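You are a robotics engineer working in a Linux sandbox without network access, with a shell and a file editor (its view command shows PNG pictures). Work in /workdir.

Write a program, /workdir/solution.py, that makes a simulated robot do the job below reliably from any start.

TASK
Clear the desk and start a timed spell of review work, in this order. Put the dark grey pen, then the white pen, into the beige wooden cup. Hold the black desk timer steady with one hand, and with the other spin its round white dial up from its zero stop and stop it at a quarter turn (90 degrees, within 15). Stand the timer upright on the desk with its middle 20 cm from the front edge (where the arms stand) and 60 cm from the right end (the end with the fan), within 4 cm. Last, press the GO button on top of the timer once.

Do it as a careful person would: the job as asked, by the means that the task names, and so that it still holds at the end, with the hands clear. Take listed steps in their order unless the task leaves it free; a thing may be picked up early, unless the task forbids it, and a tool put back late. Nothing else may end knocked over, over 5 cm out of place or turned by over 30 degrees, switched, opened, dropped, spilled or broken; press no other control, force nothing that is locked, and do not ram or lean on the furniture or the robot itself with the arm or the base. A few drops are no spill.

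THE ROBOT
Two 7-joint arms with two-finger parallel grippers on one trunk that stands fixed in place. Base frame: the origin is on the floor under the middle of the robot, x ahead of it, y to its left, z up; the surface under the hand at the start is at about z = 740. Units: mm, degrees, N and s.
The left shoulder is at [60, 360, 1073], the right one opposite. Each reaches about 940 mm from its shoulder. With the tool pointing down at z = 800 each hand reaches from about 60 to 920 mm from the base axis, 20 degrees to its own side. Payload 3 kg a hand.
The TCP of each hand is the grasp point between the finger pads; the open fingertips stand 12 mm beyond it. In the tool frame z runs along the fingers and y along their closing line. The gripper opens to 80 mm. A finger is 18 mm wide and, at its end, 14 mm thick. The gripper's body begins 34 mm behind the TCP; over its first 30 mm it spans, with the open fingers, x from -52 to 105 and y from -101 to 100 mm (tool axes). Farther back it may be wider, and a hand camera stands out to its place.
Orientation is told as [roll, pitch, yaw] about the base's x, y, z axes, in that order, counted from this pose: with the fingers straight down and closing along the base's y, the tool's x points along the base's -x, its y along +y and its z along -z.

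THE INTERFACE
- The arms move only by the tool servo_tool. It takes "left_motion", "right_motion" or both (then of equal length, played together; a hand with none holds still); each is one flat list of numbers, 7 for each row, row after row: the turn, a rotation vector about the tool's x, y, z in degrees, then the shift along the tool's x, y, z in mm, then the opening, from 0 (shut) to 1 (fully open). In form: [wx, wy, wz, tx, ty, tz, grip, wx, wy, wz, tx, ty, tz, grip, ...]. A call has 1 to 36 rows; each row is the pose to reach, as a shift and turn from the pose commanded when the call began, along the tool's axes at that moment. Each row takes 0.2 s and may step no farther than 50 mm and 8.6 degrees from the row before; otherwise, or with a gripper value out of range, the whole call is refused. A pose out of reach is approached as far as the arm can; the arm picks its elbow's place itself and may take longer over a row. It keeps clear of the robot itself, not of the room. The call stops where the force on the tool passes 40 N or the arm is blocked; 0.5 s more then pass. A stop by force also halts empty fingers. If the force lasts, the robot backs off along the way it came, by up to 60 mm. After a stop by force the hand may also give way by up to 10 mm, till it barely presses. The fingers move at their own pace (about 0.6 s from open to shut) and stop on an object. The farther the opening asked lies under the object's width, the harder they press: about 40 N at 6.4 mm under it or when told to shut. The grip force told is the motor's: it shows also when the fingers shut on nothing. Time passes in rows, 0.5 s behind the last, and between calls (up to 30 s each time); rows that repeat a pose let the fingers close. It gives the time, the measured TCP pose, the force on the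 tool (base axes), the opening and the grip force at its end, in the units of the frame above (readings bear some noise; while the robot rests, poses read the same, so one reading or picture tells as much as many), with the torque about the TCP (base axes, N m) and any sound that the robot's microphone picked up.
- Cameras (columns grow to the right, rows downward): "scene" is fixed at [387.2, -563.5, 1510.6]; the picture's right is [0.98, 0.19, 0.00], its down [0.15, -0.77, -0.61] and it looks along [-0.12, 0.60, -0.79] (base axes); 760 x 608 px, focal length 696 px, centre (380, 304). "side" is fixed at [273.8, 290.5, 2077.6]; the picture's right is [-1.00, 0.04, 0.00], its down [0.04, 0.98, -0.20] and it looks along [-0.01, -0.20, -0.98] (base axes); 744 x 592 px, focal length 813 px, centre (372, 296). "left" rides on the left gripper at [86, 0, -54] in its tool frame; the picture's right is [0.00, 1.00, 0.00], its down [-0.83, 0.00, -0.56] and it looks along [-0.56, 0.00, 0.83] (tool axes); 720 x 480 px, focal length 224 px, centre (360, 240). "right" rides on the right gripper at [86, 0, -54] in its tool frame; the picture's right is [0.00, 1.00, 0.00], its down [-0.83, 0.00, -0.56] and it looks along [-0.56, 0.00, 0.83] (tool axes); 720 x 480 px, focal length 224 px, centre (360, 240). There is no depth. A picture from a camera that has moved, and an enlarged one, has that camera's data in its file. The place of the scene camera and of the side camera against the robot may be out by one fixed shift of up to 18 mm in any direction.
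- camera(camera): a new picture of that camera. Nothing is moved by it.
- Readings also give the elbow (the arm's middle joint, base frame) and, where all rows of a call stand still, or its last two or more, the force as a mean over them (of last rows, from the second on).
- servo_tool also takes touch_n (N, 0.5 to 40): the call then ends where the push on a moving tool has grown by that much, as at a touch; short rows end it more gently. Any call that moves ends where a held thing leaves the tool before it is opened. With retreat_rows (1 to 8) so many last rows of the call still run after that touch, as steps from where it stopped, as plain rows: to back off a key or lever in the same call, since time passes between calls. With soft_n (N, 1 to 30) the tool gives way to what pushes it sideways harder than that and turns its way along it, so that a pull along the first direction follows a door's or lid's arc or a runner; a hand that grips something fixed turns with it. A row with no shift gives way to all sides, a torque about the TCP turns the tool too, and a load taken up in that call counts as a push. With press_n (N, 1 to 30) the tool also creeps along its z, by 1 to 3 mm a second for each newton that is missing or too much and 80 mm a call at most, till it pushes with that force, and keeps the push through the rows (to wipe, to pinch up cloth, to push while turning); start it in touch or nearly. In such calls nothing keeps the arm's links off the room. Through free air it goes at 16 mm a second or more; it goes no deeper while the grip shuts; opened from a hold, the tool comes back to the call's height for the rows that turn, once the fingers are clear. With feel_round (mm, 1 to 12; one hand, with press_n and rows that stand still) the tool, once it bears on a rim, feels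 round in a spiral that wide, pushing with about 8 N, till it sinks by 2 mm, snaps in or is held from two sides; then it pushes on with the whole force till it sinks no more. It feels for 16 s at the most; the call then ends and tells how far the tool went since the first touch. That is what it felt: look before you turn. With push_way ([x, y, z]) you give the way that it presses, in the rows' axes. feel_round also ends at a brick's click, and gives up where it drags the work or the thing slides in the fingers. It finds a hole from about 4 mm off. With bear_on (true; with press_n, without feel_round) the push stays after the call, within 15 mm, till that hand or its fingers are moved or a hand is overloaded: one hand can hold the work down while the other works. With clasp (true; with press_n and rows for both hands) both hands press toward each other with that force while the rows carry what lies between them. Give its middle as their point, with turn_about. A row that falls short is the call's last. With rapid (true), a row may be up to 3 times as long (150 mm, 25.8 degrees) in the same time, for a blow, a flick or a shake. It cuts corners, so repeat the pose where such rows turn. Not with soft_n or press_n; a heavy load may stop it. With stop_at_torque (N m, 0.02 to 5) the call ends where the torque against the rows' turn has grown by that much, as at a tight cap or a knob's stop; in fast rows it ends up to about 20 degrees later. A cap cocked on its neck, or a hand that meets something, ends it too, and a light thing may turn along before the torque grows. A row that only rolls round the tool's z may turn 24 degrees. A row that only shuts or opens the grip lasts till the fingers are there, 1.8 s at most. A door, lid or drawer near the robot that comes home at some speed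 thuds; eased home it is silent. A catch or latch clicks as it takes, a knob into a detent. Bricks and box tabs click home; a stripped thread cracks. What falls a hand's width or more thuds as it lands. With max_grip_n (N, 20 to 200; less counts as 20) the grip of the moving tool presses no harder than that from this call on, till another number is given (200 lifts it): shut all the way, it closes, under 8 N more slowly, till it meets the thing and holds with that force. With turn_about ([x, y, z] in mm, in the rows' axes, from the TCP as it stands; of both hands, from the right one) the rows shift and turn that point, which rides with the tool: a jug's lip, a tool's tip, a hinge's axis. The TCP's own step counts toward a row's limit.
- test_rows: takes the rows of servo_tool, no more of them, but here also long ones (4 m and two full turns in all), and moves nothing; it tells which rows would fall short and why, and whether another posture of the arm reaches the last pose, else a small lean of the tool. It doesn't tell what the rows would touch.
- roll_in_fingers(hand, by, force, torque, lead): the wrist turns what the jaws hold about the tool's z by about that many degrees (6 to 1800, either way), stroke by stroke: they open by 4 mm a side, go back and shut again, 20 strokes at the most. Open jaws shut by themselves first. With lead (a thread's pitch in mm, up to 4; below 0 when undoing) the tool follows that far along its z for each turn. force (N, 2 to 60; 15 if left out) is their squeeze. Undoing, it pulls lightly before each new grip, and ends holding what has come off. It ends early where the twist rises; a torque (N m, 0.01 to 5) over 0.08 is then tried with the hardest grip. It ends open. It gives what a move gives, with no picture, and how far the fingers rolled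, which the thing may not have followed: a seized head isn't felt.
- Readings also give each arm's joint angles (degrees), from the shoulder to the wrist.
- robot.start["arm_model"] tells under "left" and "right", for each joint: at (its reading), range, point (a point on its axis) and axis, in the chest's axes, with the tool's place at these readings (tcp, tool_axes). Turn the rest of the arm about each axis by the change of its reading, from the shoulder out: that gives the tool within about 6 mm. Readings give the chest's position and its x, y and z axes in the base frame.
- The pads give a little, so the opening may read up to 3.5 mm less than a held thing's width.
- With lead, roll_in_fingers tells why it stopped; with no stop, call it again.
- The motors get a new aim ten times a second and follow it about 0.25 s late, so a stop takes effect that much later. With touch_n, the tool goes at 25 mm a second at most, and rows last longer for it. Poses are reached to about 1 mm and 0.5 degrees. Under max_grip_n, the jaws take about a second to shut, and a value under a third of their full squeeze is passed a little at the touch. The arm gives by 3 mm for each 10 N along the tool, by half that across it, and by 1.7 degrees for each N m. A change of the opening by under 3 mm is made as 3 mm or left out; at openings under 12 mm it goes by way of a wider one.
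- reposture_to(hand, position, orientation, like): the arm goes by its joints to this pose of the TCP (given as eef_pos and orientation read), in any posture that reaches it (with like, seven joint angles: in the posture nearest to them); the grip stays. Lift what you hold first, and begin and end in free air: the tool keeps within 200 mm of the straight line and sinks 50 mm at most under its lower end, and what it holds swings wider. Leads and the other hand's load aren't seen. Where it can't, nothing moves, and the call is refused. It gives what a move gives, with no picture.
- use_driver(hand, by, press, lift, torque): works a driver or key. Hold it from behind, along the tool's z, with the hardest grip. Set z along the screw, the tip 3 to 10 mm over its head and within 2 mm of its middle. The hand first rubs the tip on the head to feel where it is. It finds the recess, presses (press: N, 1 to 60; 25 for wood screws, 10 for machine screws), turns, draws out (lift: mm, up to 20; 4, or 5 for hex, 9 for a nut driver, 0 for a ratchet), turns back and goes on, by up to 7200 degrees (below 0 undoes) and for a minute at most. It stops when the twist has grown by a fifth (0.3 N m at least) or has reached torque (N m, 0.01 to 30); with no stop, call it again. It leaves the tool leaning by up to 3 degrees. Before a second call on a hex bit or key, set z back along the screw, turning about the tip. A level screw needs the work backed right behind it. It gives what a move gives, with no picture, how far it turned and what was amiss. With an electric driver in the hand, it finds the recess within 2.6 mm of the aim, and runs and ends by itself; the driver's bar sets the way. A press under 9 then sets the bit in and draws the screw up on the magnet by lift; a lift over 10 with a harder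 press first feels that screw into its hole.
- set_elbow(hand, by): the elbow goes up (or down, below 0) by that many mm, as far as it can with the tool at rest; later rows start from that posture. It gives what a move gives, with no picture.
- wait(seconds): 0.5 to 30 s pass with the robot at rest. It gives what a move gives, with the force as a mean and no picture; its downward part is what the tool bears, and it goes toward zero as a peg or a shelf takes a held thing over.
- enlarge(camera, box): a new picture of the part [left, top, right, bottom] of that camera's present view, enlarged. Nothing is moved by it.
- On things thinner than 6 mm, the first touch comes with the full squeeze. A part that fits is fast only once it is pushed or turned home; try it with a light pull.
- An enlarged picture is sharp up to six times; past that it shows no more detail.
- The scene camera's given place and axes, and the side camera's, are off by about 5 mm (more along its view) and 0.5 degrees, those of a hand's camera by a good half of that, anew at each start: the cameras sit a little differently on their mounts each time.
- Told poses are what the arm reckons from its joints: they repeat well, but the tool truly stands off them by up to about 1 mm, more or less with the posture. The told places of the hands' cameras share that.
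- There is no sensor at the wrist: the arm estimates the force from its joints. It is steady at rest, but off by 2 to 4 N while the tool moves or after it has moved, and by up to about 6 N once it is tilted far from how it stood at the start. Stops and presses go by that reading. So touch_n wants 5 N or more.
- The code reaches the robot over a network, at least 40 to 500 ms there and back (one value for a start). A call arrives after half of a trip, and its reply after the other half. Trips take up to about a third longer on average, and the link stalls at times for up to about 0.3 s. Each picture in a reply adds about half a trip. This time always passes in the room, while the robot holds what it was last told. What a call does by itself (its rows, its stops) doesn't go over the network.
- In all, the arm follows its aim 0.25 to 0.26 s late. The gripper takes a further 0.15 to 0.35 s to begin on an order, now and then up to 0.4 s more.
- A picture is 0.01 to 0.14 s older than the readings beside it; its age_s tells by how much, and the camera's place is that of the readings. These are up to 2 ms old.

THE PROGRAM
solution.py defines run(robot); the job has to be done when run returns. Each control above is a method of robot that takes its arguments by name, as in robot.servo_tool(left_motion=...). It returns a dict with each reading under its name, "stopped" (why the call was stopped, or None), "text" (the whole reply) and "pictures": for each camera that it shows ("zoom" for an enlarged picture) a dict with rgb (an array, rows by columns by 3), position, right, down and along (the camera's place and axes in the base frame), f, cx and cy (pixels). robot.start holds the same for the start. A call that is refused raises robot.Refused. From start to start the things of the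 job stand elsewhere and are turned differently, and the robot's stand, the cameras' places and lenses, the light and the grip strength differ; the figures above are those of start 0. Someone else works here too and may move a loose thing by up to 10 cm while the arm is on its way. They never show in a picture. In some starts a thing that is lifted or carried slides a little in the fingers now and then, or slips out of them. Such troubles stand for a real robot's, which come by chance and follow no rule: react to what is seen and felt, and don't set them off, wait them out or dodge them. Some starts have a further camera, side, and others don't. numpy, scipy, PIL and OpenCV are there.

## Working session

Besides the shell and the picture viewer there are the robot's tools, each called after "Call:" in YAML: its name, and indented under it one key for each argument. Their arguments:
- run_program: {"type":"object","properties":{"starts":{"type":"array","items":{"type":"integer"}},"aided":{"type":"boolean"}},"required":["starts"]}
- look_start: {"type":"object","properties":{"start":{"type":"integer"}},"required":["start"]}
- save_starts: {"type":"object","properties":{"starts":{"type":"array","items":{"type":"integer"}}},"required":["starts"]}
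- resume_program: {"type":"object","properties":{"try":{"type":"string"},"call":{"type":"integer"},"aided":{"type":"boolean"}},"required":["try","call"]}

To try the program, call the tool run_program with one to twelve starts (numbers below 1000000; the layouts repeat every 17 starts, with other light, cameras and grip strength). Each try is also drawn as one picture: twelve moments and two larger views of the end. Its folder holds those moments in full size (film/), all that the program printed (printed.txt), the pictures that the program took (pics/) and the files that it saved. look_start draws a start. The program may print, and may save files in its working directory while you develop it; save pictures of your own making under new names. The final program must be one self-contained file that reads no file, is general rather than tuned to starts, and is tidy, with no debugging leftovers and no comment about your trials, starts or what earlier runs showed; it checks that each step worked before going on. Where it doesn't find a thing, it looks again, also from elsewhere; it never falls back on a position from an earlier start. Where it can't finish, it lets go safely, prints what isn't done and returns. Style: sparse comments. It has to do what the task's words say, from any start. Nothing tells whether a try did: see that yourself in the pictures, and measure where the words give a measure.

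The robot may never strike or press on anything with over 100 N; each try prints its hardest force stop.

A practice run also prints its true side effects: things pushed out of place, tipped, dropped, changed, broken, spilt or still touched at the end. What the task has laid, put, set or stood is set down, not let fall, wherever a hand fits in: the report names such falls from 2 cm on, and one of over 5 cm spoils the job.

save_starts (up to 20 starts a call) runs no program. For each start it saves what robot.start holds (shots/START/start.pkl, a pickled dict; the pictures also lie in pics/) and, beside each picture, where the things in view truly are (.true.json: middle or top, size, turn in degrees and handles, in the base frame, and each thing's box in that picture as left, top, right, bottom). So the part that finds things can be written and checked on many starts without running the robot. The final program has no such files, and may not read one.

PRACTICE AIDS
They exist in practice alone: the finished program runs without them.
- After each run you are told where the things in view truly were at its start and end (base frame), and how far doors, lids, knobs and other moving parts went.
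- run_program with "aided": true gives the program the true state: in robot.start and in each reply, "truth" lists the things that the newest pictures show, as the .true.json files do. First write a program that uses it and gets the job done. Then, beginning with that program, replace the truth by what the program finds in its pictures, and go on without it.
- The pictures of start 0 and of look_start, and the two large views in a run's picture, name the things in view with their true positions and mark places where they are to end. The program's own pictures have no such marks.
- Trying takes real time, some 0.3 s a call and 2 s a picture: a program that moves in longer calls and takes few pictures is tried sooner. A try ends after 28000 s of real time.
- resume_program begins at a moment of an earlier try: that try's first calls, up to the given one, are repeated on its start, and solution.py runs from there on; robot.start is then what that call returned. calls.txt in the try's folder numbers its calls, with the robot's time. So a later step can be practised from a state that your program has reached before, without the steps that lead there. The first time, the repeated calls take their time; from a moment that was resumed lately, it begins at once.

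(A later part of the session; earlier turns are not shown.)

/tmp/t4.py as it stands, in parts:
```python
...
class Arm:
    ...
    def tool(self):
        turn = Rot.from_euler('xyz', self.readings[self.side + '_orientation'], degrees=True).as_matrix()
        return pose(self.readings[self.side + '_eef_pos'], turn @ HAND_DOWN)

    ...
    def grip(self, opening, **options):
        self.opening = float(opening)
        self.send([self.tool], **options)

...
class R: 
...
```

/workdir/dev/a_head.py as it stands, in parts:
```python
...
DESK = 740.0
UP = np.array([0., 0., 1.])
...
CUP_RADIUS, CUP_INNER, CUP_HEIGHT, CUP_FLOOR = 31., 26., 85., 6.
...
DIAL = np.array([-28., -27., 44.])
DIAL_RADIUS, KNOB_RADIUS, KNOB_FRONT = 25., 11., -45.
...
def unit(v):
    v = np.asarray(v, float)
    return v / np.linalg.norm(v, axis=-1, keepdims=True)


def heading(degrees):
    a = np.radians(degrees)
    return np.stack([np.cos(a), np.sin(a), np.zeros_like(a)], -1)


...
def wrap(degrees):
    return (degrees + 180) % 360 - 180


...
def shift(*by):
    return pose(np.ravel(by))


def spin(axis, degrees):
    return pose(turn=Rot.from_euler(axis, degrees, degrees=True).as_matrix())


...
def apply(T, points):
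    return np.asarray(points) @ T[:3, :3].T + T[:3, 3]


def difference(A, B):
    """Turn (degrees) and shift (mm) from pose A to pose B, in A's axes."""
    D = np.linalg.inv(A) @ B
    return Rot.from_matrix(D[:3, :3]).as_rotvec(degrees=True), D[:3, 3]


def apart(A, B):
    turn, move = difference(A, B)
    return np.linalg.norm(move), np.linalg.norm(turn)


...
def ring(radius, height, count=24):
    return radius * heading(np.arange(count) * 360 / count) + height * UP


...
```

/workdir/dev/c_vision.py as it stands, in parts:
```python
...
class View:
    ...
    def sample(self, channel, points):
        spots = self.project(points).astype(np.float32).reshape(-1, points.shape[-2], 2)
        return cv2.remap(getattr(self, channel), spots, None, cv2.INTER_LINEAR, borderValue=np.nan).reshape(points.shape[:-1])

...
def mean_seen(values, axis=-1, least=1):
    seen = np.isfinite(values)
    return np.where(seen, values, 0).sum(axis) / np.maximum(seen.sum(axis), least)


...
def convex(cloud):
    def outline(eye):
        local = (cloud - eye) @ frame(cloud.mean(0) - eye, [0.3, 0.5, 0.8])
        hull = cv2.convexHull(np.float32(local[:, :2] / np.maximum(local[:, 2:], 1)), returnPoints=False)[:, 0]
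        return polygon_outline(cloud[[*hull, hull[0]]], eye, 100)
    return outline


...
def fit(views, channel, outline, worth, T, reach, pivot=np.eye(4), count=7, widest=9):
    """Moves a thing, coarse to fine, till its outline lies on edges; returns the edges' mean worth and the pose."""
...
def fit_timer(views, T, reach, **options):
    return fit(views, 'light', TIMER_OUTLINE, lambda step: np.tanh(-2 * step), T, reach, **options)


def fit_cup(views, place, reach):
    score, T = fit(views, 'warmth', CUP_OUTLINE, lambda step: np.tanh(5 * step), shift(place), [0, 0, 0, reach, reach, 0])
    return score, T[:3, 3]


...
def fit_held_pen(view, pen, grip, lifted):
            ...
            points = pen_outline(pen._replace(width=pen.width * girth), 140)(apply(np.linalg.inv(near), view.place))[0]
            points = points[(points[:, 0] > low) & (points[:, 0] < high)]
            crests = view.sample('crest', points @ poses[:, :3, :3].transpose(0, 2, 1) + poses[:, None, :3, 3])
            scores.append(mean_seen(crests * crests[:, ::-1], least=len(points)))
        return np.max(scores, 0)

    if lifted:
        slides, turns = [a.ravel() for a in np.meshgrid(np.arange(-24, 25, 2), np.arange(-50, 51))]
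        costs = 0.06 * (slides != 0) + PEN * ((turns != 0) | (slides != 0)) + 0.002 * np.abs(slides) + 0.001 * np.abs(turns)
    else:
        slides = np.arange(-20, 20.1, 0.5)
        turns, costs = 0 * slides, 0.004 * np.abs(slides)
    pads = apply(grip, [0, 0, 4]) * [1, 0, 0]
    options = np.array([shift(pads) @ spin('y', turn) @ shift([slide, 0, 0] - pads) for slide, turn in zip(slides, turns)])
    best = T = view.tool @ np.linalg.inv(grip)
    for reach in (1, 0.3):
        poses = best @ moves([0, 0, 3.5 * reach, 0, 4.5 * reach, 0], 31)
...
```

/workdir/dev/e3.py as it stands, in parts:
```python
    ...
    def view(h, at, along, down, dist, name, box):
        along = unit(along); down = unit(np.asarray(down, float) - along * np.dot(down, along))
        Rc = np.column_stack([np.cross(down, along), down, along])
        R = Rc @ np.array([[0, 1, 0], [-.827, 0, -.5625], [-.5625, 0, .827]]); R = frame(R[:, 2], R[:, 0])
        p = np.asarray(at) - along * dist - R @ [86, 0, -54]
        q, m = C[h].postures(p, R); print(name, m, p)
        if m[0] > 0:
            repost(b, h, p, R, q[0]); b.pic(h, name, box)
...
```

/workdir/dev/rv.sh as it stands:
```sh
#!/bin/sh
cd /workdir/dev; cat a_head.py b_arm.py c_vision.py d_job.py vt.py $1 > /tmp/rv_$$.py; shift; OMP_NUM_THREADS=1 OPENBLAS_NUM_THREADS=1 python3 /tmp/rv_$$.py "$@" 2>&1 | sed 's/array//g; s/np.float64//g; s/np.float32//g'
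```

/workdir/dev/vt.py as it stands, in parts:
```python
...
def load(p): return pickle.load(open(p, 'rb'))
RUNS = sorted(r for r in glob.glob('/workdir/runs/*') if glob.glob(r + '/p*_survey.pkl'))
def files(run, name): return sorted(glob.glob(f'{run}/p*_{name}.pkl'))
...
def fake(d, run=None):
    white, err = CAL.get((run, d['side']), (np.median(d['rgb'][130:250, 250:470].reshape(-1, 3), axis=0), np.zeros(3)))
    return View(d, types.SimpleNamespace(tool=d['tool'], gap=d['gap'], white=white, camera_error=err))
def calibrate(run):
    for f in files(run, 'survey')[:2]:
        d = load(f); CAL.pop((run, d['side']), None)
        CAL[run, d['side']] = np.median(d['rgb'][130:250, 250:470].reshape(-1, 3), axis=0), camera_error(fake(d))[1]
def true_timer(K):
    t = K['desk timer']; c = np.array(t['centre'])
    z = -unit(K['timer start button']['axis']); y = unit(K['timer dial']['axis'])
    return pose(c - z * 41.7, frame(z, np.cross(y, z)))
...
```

View /workdir/v/t.png

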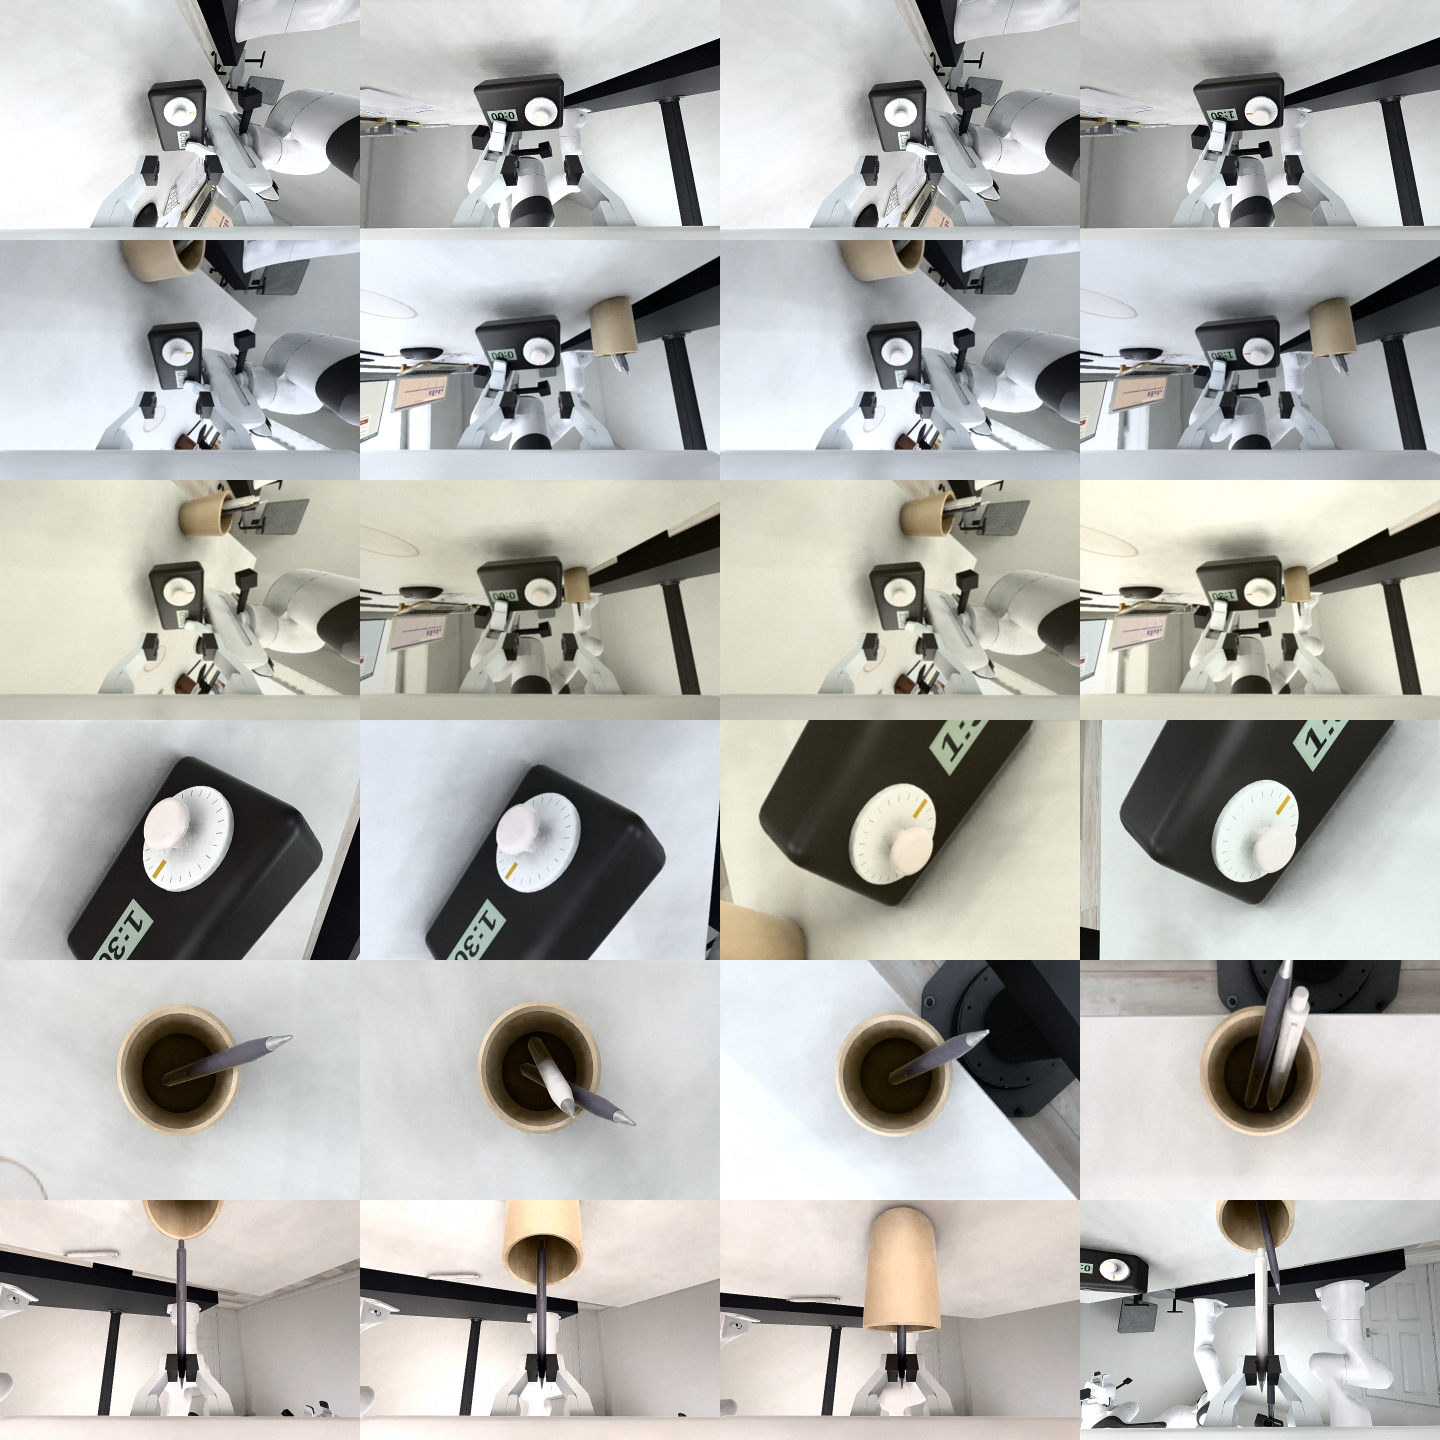

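```bash
cd /workdir; sed -i 's/+ PEN \* ((turns/+ 0.05 * ((turns/' dev/c_vision.py; cat >> dev/c_vision.py <<'E'


def fit_held_timer(view, grip):
    """Tool pose in the frame of the held timer."""
    T = view.tool @ np.linalg.inv(grip)
    found = [fit_timer([view], T, reach, pivot=shift(grip[:3, 3])) for reach in ([0, 6, 0, 6, 3, 6], [0, 24, 0, 24, 0, 24])]
    score, T = fit_timer([view], max(found, key=first)[1], [1.5, 3, 1.5, 3, 3, 3], pivot=shift(grip[:3, 3]), count=4)
    return score, np.linalg.inv(T) @ view.tool


def fit_dial(views, T, reach):
    """How well the dial's disc is seen, and the timer's pose that suits it."""
    disc = convex(np.vstack([DIAL + ring(DIAL_RADIUS, y, 48)[:, [0, 2, 1]] for y in (0, 3)]))
    return fit(views, 'light', disc, lambda step: np.tanh(3 * step), T, [0, 0, 0, *reach], count=9)


def dial_angle(views, T):
    """Where the dial's orange mark stands, in degrees clockwise from the top; None if it is not seen."""
    angles = np.arange(-30, 330, 0.5)
    spokes = DIAL + heading(angles)[:, None, [1, 2, 0]] * np.linspace(16.5, 22.5, 7)[:, None]
    orange = np.max([mean_seen(view.sample('warmth', apply(T, spokes))) for view in views], 0)
    orange = ndimage.gaussian_filter1d(orange - np.median(orange), 4, mode='wrap')
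    return angles[np.argmax(orange)], orange.max(), orange[np.abs(wrap(angles - angles[np.argmax(orange)])) > 15].max()


def fit_pen_in_cup(view, pen, cup):
    """How well this pen is seen in the cup from above, and its ends from the middle of the cup's foot."""
    spots = np.vstack([np.zeros(3), ring(8, 0, 6), ring(15, 0, 12), ring(22, 0, 36)])
    feet, crossings = np.repeat(spots, len(spots), 0) + CUP_FLOOR * UP, np.tile(spots, (len(spots), 1)) + CUP_HEIGHT * UP
    axes = unit(crossings - feet)
    points = feet[:, None] + axes[:, None] * np.linspace(60, pen.length - 12, 24)[:, None]
    across = unit(np.cross(axes[:, None], cup + points - view.place) + 1e-9) * pen.width

    def likeness(by):
        light, warmth = (view.sample(channel, cup + points + by * across) for channel in ('light', 'warmth'))
        return np.nan_to_num(np.clip((0.35 - warmth) / 0.2, 0, 1) * np.clip((0.55 - light if pen.dark else light - 0.4) / 0.15, 0, 1))

    inside = np.minimum(likeness(-0.2), likeness(0.2))
    scores = (inside * (1 - np.minimum(likeness(-0.8), likeness(0.8)))).mean(1) + 0.2 * inside.mean(1)
    k = np.argmax(scores)
    return scores[k], feet[k] + np.outer([0, pen.length], axes[k])
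E
cat > dev/v11.py <<'E'
rng=np.random.default_rng(0)
def stat(n,R): R=np.array(R); print(n,len(R),'min',R.min(0),'med',np.median(R,0),'max',R.max(0))
A=[];B=[];C=[];B2=[]
for run in RUNS:
    calibrate(run)
    if sys.argv[1]=='a':
      for f in files(run,'timerhover'):
        d=load(f); v=fake(d,run); tt=true_timer(d['truth'])
        if tt[2,2]<.9: continue
        s,T=fit_timer([v],tt@shift(*rng.uniform(-8,8,2),0)@spin('z',rng.uniform(-4,4)),[0,0,9,15,15,0])
        s2,T2=fit_timer([v],tt@shift(45*heading(rng.uniform(0,360)))@spin('z',rng.uniform(-14,14)),[0,0,9,15,15,0])
        r,m=difference(tt,T); A.append([s*100,*m[:2],r[2],s2*100 if apart(T2,tt)[0]>8 else 0])
        if abs(m).max()>3.5 or s<.6: print(f[14:],np.array(A[-1]))
      for f in files(run,'cupcheck'):
        d=load(f); v=fake(d,run); c=np.array([*d['truth']['wooden pen cup']['centre'][:2],DESK])
        s,p=fit_cup([v],c+[*rng.uniform(-5,5,2),0],12); s2,p2=fit_cup([v],c+40*heading(rng.uniform(0,360)),12); C.append([s*100,*(p-c)[:2],s2*100 if np.linalg.norm(p2-c)>8 else 0])
        if abs(p-c).max()>4 or s<.4: print(f[14:],np.array(C[-1]))
    else:
      for f in files(run,'heldtimer'):
        d=load(f); v=fake(d,run); tt=true_timer(d['truth']); t0=time.time()
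        s,g=fit_held_timer(v,d['extra']); t1=time.time(); r,m=difference(tt@shift(0,0,40),v.tool@np.linalg.inv(g)@shift(0,0,40)); B.append([s*100,*r,*m])
        if abs(m).max()>3.5 or abs(r).max()>2.5 or s<.6: print(f[14:],np.array(B[-1]))
        p=shift(g[:3,3])@shift(rng.uniform(-10,10),0,rng.uniform(-25,10))@spin('y',rng.uniform(-20,20))@shift(-g[:3,3])@g
        B2.append(apart(g,fit_held_timer(v,p)[1]))
if A: stat('hover',A); stat('cup',C)
else: stat('held',B); print(np.percentile(B2,[50,90,97,100],axis=0).T,t1-t0)
E
sh dev/rv.sh v11.py a > /tmp/o5 2>&1 & sh dev/rv.sh v11.py b | tail -25; wait; tail -25 /tmp/o5
```

```text
009_start8/p38_heldtimer.pkl [59.7  0.  -1.1 -0.7  3.7  0.6 -1.8]
010_start10/p32_heldtimer.pkl [76.6 -0.4  0.3  0.2 -1.9 -3.7  0.8]
010_start9/p28_heldtimer.pkl [77.4 -0.2 -0.3 -0.1  0.6 -4.1 -0.7]
held 77 min [59.7 -2.3 -1.1 -0.7 -2.7 -4.1 -1.8] med [79.1  0.4  0.3  0.1 -0.9  0.   0.6] max [91.6  1.9  1.5  0.5  3.7  2.5  2. ]
[[0.3 0.6 0.8 0.9]
 [0.5 1.6 2.3 3.3]] 1.1072161197662354
013_start12/p10_cupcheck.pkl [39.8 -2.7 -5.7 13.7]
013_start12/p11_cupcheck.pkl [39.7 -1.2 -4.6 12.5]
013_start12/p21_cupcheck.pkl [55.6  5.2  1.2  9.6]
013_start12/p23_cupcheck.pkl [51.8  4.2  1.3 15.6]
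013_start13/p40_timerhover.pkl [52.8  0.9  2.9  0.6 24.6]
013_start13/p10_cupcheck.pkl [37.5  0.8 -5.8 16.6]
013_start13/p22_cupcheck.pkl [30.6 -0.5  2.5 12.8]
013_start13/p23_cupcheck.pkl [35.4  3.2 -0.1  6.9]
013_start14/p47_timerhover.pkl [52.9 -1.7 -2.1 -0.3 29. ]
013_start14/p48_timerhover.pkl [44.5 -0.9 -2.   0.2 18.1]
013_start14/p10_cupcheck.pkl [33.8 -4.   5.5  8.3]
013_start14/p11_cupcheck.pkl [28.6  2.6  1.2 18.7]
013_start14/p27_cupcheck.pkl [37.   3.6 -1.8 23.3]
013_start14/p28_cupcheck.pkl [31.6  0.5 -1.4  2.1]
013_start15/p09_cupcheck.pkl [52.1 -1.7 -5.2 10.2]
013_start16/p58_timerhover.pkl [65.3  0.8  4.4  0.  11.7]
013_start16/p59_timerhover.pkl [59.8  1.   4.1  0.  14.4]
013_start16/p10_cupcheck.pkl [28.3 -0.7  3.2 18.2]
013_start16/p11_cupcheck.pkl [34.3  2.4  1.9 20. ]
013_start16/p28_cupcheck.pkl [35.7  2.5  0.7 11.1]
013_start23/p11_cupcheck.pkl [32.7  2.8 -0.8 11.6]
013_start23/p22_cupcheck.pkl [35.7  0.5  2.1 17.6]
013_start23/p23_cupcheck.pkl [37.4  0.1  2.1 13.9]
hover 122 min [32.8 -2.8 -4.3 -0.5  2.2] med [74.7 -0.9 -0.4  0.1 14.8] max [90.   5.   4.4  3.1 57.4]
cup 96 min [23.2 -4.  -6.2  0.1] med [43.8 -0.1  0.6 12.7] max [72.1  5.2  6.2 28.2]
```

```bash
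cd /workdir; ls dev; wc -l dev/*.py; cat dev/a_head.py dev/b_arm.py
```

```text
a_head.py
b_arm.py
build.sh
c_stub.py
c_vision.py
d_job.py
e1.py
e2.py
e3.py
e4.py
e5.py
e6.py
kin.py
lib0.py
old_d_job1.py
rv.sh
t1.py
t2.py
t3.py
t4.py
t5.py
t6.py
t7.py
v1.py
v10.py
v11.py
v2.py
v3.py
v4.py
v5.py
v6.py
v7.py
v8.py
v9.py
vis.py
vt.py
z_truth.py
   149 dev/a_head.py
   162 dev/b_arm.py
     3 dev/c_stub.py
   315 dev/c_vision.py
   464 dev/d_job.py
    19 dev/e1.py
    88 dev/e2.py
    40 dev/e3.py
    24 dev/e4.py
    24 dev/e5.py
    16 dev/e6.py
    60 dev/kin.py
    46 dev/lib0.py
   372 dev/old_d_job1.py
    22 dev/t1.py
    31 dev/t2.py
     7 dev/t3.py
    20 dev/t4.py
    34 dev/t5.py
    14 dev/t6.py
    23 dev/t7.py
    15 dev/v1.py
     9 dev/v10.py
    26 dev/v11.py
    21 dev/v2.py
    11 dev/v3.py
    27 dev/v4.py
    21 dev/v5.py
    26 dev/v6.py
    10 dev/v7.py
    24 dev/v8.py
    11 dev/v9.py
    21 dev/vis.py
    26 dev/vt.py
    93 dev/z_truth.py
  2274 total
"""Pens into the cup, the timer's dial to a quarter turn, the timer to its place, GO."""
from collections import Counter, namedtuple
from contextlib import suppress

import cv2
import numpy as np
from scipy import ndimage
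from scipy.spatial.transform import Rotation as Rot

DESK = 740.0
UP = np.array([0., 0., 1.])
HAND_DOWN = np.diag([-1., 1., -1.])
CAMERA = np.array([86., 0., -54.])

Pen = namedtuple('Pen', 'name length width dark')
GREY_PEN = Pen('dark grey pen', 135., 8., True)
WHITE_PEN = Pen('white pen', 122., 10., False)

CUP_RADIUS, CUP_INNER, CUP_HEIGHT, CUP_FLOOR = 31., 26., 85., 6.

# The timer's frame: origin under its middle, x toward the display's end, the face toward -y, z up.
TIMER_SIZE = np.array([125., 45., 83.])
TIMER_ROUNDING = 9.
DIAL = np.array([-28., -27., 44.])
DIAL_RADIUS, KNOB_RADIUS, KNOB_FRONT = 25., 11., -45.
BUTTON = np.array([30., 0., 85.])

DIAL_GOAL = 90.
GOAL_FROM_FRONT, GOAL_FROM_END = 200., 600.


class Failed(Exception):
    """An attempt at a step came to nothing."""


class Slipped(Failed):
    """The held thing has left the fingers."""


# ---------------------------------------------------------------- geometry

def unit(v):
    v = np.asarray(v, float)
    return v / np.linalg.norm(v, axis=-1, keepdims=True)


def heading(degrees):
    a = np.radians(degrees)
    return np.stack([np.cos(a), np.sin(a), np.zeros_like(a)], -1)


def bearing(v):
    return np.degrees(np.arctan2(v[1], v[0]))


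def wrap(degrees):
    return (degrees + 180) % 360 - 180


def pose(place=(0, 0, 0), turn=np.eye(3)):
    T = np.eye(4)
    T[:3, :3], T[:3, 3] = turn, place
    return T


def shift(*by):
    return pose(np.ravel(by))


def spin(axis, degrees):
    return pose(turn=Rot.from_euler(axis, degrees, degrees=True).as_matrix())


def frame(z, x):
    """Axes with this z, and an x as near as can be to the given one."""
    z = unit(z)
    x = unit(x - z * np.dot(x, z))
    return np.column_stack([x, np.cross(z, x), z])


def apply(T, points):
    return np.asarray(points) @ T[:3, :3].T + T[:3, 3]


def difference(A, B):
    """Turn (degrees) and shift (mm) from pose A to pose B, in A's axes."""
    D = np.linalg.inv(A) @ B
    return Rot.from_matrix(D[:3, :3]).as_rotvec(degrees=True), D[:3, 3]


def apart(A, B):
    turn, move = difference(A, B)
    return np.linalg.norm(move), np.linalg.norm(turn)


def between(A, B, part):
    turn, move = difference(A, B)
    return A @ pose(move * part, Rot.from_rotvec(turn * part, degrees=True).as_matrix())


def line(A, B, count=5):
    return [between(A, B, part) for part in np.linspace(0, 1, count)]


def ring(radius, height, count=24):
    return radius * heading(np.arange(count) * 360 / count) + height * UP


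def box_skin(box, step):
    grid = np.stack(np.meshgrid(*[np.linspace(a, b, int((b - a) / step) + 2) for a, b in box], indexing='ij'), -1)
    outside = np.ones(grid.shape[:3], bool)
    outside[1:-1, 1:-1, 1:-1] = False
    return grid[outside]


def hand_boxes(gap):
    """Fingers (the first four), body, back box, camera, stalk and wrist, as limits along the tool's axes."""
    g = gap / 2
    return np.array([[-9, 9, g, g + 14, -7, 12], [-9, 9, -g - 14, -g, -7, 12],
                     [-11, 11, g + 4, g + 25, -34, -7], [-11, 11, -g - 25, -g - 4, -34, -7],
                     [-21, 21, -102, 102, -126, -34], [-52, -21, -18, 18, -82, -44],
                     [74, 111, -14, 14, -83, -48], [21, 74, -6, 6, -98, -70],
                     [-46, 46, -46, 46, -260, -92], [-70, 0, 20, 92, -155, -108]], float).reshape(-1, 3, 2)


def hand_skin(gap, step=12):
    return np.vstack([box_skin(box, step) for box in hand_boxes(gap)])


def box_distance(boxes, points):
    beyond = np.maximum(boxes[:, None, :, 0] - points, points - boxes[:, None, :, 1])
    return np.sqrt((np.maximum(beyond, 0) ** 2).sum(2).min(initial=1e6))


def segment(a, b, step=5):
    return np.linspace(a, b, int(np.linalg.norm(np.subtract(b, a)) / step) + 2)


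def nearest(a, b):
    return np.linalg.norm(a[:, None] - b, axis=2).min(initial=1e3)


TIMER_BOX = np.column_stack([-TIMER_SIZE * [.5, .5, 0], TIMER_SIZE * [.5, .5, 1]])
DIAL_BOX = np.array([DIAL[0] + [-KNOB_RADIUS, KNOB_RADIUS] * np.ones(2), [KNOB_FRONT, TIMER_BOX[1, 0]],
                     DIAL[2] + [-KNOB_RADIUS, KNOB_RADIUS] * np.ones(2)])
TIMER_SKIN = np.vstack([box_skin(TIMER_BOX, 12), box_skin(DIAL_BOX, 12)])
CUP_SKIN = np.vstack([ring(CUP_RADIUS, z) for z in np.linspace(0, CUP_HEIGHT, 8)])


# ---------------------------------------------------------------- arms

class Chain:
    """Kinematics of one arm, for many postures at once."""

    def __init__(self, start, side):
        model = start['arm_model'][side]
        origin, axes = np.array(start['chest position']), np.array(start['chest axes'])
        self.at = np.array(model['at'])
        self.low, self.high = np.array(model['range']).T
        self.points = origin + np.array(model['point']) @ axes
        self.axes = unit(np.array(model['axis']) @ axes)
        tool = np.array(model['tool_axes']) @ axes
        self.tool = pose(origin + np.array(model['tcp']) @ axes, frame(tool[2], tool[0]))

    def forward(self, q):
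        """Tool poses, joint places and joint axes."""
        T = np.tile(np.eye(4), (len(q), 1, 1))
        points, axes = [], []
        for i in range(7):
            points.append(T[:, :3, :3] @ self.points[i] + T[:, :3, 3])
            axes.append(T[:, :3, :3] @ self.axes[i])
            turn = Rot.from_rotvec(np.radians(q[:, i] - self.at[i])[:, None] * self.axes[i])
            T[:, :3, :3] = T[:, :3, :3] @ turn.as_matrix()
            T[:, :3, 3] = points[-1] - T[:, :3, :3] @ self.points[i]
        return T @ self.tool, np.stack(points, 1), np.stack(axes, 1)

    def seed(self, poses):
        out = poses[:, :3, 3] - 200 * poses[:, :3, 2] - self.points[0]
        q = np.tile([0., 0., 0., 120., 0., 60., 0.], (len(poses), 1))
        q[:, 0] = bearing(out.T) * self.axes[0, 2]
        tools, _, axes = self.forward(q)
        twist = Rot.from_matrix(poses[:, :3, :3] @ tools[:, :3, :3].transpose(0, 2, 1)).as_quat()
        roll = 2 * np.degrees(np.arctan2((twist[:, :3] * axes[:, 6]).sum(1), twist[:, 3]))
        middle = (self.low[6] + self.high[6]) / 2
        q[:, 6] = np.clip(middle + wrap(roll - middle), self.low[6], self.high[6])
        return q

    def inverse(self, poses, q, rounds):
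        """Elbow-up postures near q, and their ease: degrees to a joint limit or a singularity, -1 if out of reach."""
        for k in range(rounds):
            tools, points, axes = self.forward(q)
            turn = Rot.from_matrix(poses[:, :3, :3] @ tools[:, :3, :3].transpose(0, 2, 1)).as_rotvec()
            miss = np.hstack([(poses[:, :3, 3] - tools[:, :3, 3]) / 300, turn])
            Jt = np.concatenate([np.cross(axes, tools[:, None, :3, 3] - points) / 300, axes], 2)
            J = Jt.transpose(0, 2, 1)
            relax = np.maximum(self.low + 30 - q, 0) - np.maximum(q - self.high + 30, 0)
            relax -= q * [0, 0, 0.4, 0, 0.05, 0, 0]
            relax = np.radians(relax)[..., None] * (0.5 if k < rounds - 4 else 0)
            step = Jt @ np.linalg.solve(J @ Jt + 1e-3 * np.eye(6), miss[..., None] - J @ relax) + relax
            step = np.degrees(step[..., 0])
            q = np.clip(q + step / np.maximum(1, np.abs(step).max(1, keepdims=True) / 25), self.low, self.high)
        ease = np.minimum(np.minimum(q - self.low, self.high - q).min(1), 110 * np.linalg.svd(J, compute_uv=False)[:, -1])
        return q, np.where(np.abs(miss).max(1) < 0.005, ease, -1)

    def track(self, paths, q=None):
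        """Postures along each path of poses, and each path's least ease."""
        paths = np.asarray(paths)
        if q is None:
            q = self.inverse(paths[:, 0], self.seed(paths[:, 0]), 30)[0]
        q = np.broadcast_to(q, (len(paths), 7))
        postures, eases = [], []
        for k in range(paths.shape[1]):
            q, ease = self.inverse(paths[:, k], q, 10)
            postures.append(q)
            eases.append(ease)
        return np.stack(postures, 1), np.min(eases, 0)


class Arm:
    def __init__(self, robot, side, readings):
        self.robot, self.side, self.readings = robot, side, readings
        self.sign = 1 if side == 'left' else -1
        self.chain = Chain(robot.start, side)
        self.opening = min(self.gap, 80.)
        self.load = None

    @property
    def tool(self):
        turn = Rot.from_euler('xyz', self.readings[self.side + '_orientation'], degrees=True).as_matrix()
        return pose(self.readings[self.side + '_eef_pos'], turn @ HAND_DOWN)

    @property
    def joints(self):
        return np.array(self.readings[self.side + '_joint angles'], float)

    @property
    def gap(self):
        return self.readings[self.side + '_finger_gap']

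    def holds(self, width):
        return abs(self.gap - width) < 4 and self.readings[self.side + '_finger_force'] > 8

    def elbow(self, q):
        return self.chain.forward(q[None])[1][0, 3]

    def links(self, q):
        """Centres of balls of about 68 mm radius that cover wrist and forearm."""
        points = self.chain.forward(np.atleast_2d(q))[1]
        return points[:, 4, None] + np.array([0, .15, .3, .5])[:, None] * (points[:, 3] - points[:, 4])[:, None]

    def room(self, poses, postures, obstacles, gap, load=()):
        """Least distance of hand, load and forearm from the obstacles, and of hand and forearm from the desk."""
        boxes = np.concatenate([hand_boxes(gap), np.reshape(load, (-1, 3, 2))])
        corners = np.vstack([box_skin(box, 1e3) for box in hand_boxes(gap)[4:]])
        columns = segment(*(self.chain.points[0] * [1, -1, 0] + np.outer([DESK, DESK + 650], UP)), 50)
        least = 1e3
        for T, balls in zip(poses, self.links(postures)):
            near = obstacles[np.linalg.norm(obstacles - apply(T, [0, 0, -70]), axis=1) < 260]
            least = min(least, box_distance(boxes, (near - T[:3, 3]) @ T[:3, :3]), apply(T, corners)[:, 2].min() - DESK,
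                        nearest(balls, obstacles) - 68, balls[:, 2].min() - 68 - DESK, nearest(balls, columns) - 290)
        return least

    def send(self, poses, **options):
        start = self.tool
        rows = [[*np.concatenate(difference(start, T)), self.opening / 80] for T in poses]
        reply = self.robot.servo_tool(**{self.side + '_motion': np.ravel(rows).tolist()}, **options)
        self.readings.update(reply)
        if 'left the tool' in (reply['stopped'] or ''):
            raise Slipped('it slipped out of the fingers')
        return reply

    def follow(self, path, mm=40, degrees=8, **options):
        """Goes through the poses, easing in and out, and returns why it was stopped, or None."""
        path = [self.tool, *path]
        steps = [max(np.divide(apart(A, B), (mm, degrees))) + 1e-6 for A, B in zip(path, path[1:])]
        marks = np.concatenate([[0], np.cumsum(steps)])
        count = int(np.ceil(marks[-1])) + (2 if marks[-1] > 0.3 else 0)
        pace = np.minimum(np.minimum(np.arange(count) + 1, count - np.arange(count)) / 3, 1)
        spots = np.interp(np.cumsum(pace) / pace.sum() * marks[-1], marks, np.arange(len(path)))
        poses = [between(path[k], path[k + 1], spot - k) for spot in spots for k in [min(int(spot), len(path) - 2)]]
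        while poses:
            count = 1
            while count < min(36, len(poses)) and apart(self.tool, poses[count])[1] < 160:
                count += 1
            reply = self.send(poses[:count], **options)
            if reply['stopped']:
                return reply['stopped']
            distance, angle = apart(self.tool, poses[count - 1])
            if distance > 8 or angle > 3:
                return 'the arm fell short'
            poses = poses[count:]
        return None

    def go(self, *path, **options):
        stopped = self.follow(path, **options)
        if stopped:
            raise Failed(f'the {self.side} arm did not get through: {stopped}')

    def grip(self, opening, **options):
        self.opening = float(opening)
        self.send([self.tool], **options)

    def rise(self, by):
        self.follow([shift(0, 0, by) @ self.tool])

    def look(self, box=None):
        if box is None:
            return View(self.robot.camera(camera=self.side)['pictures'][self.side], self)
        return View(self.robot.enlarge(camera=self.side, box=box)['pictures']['zoom'], self)
```

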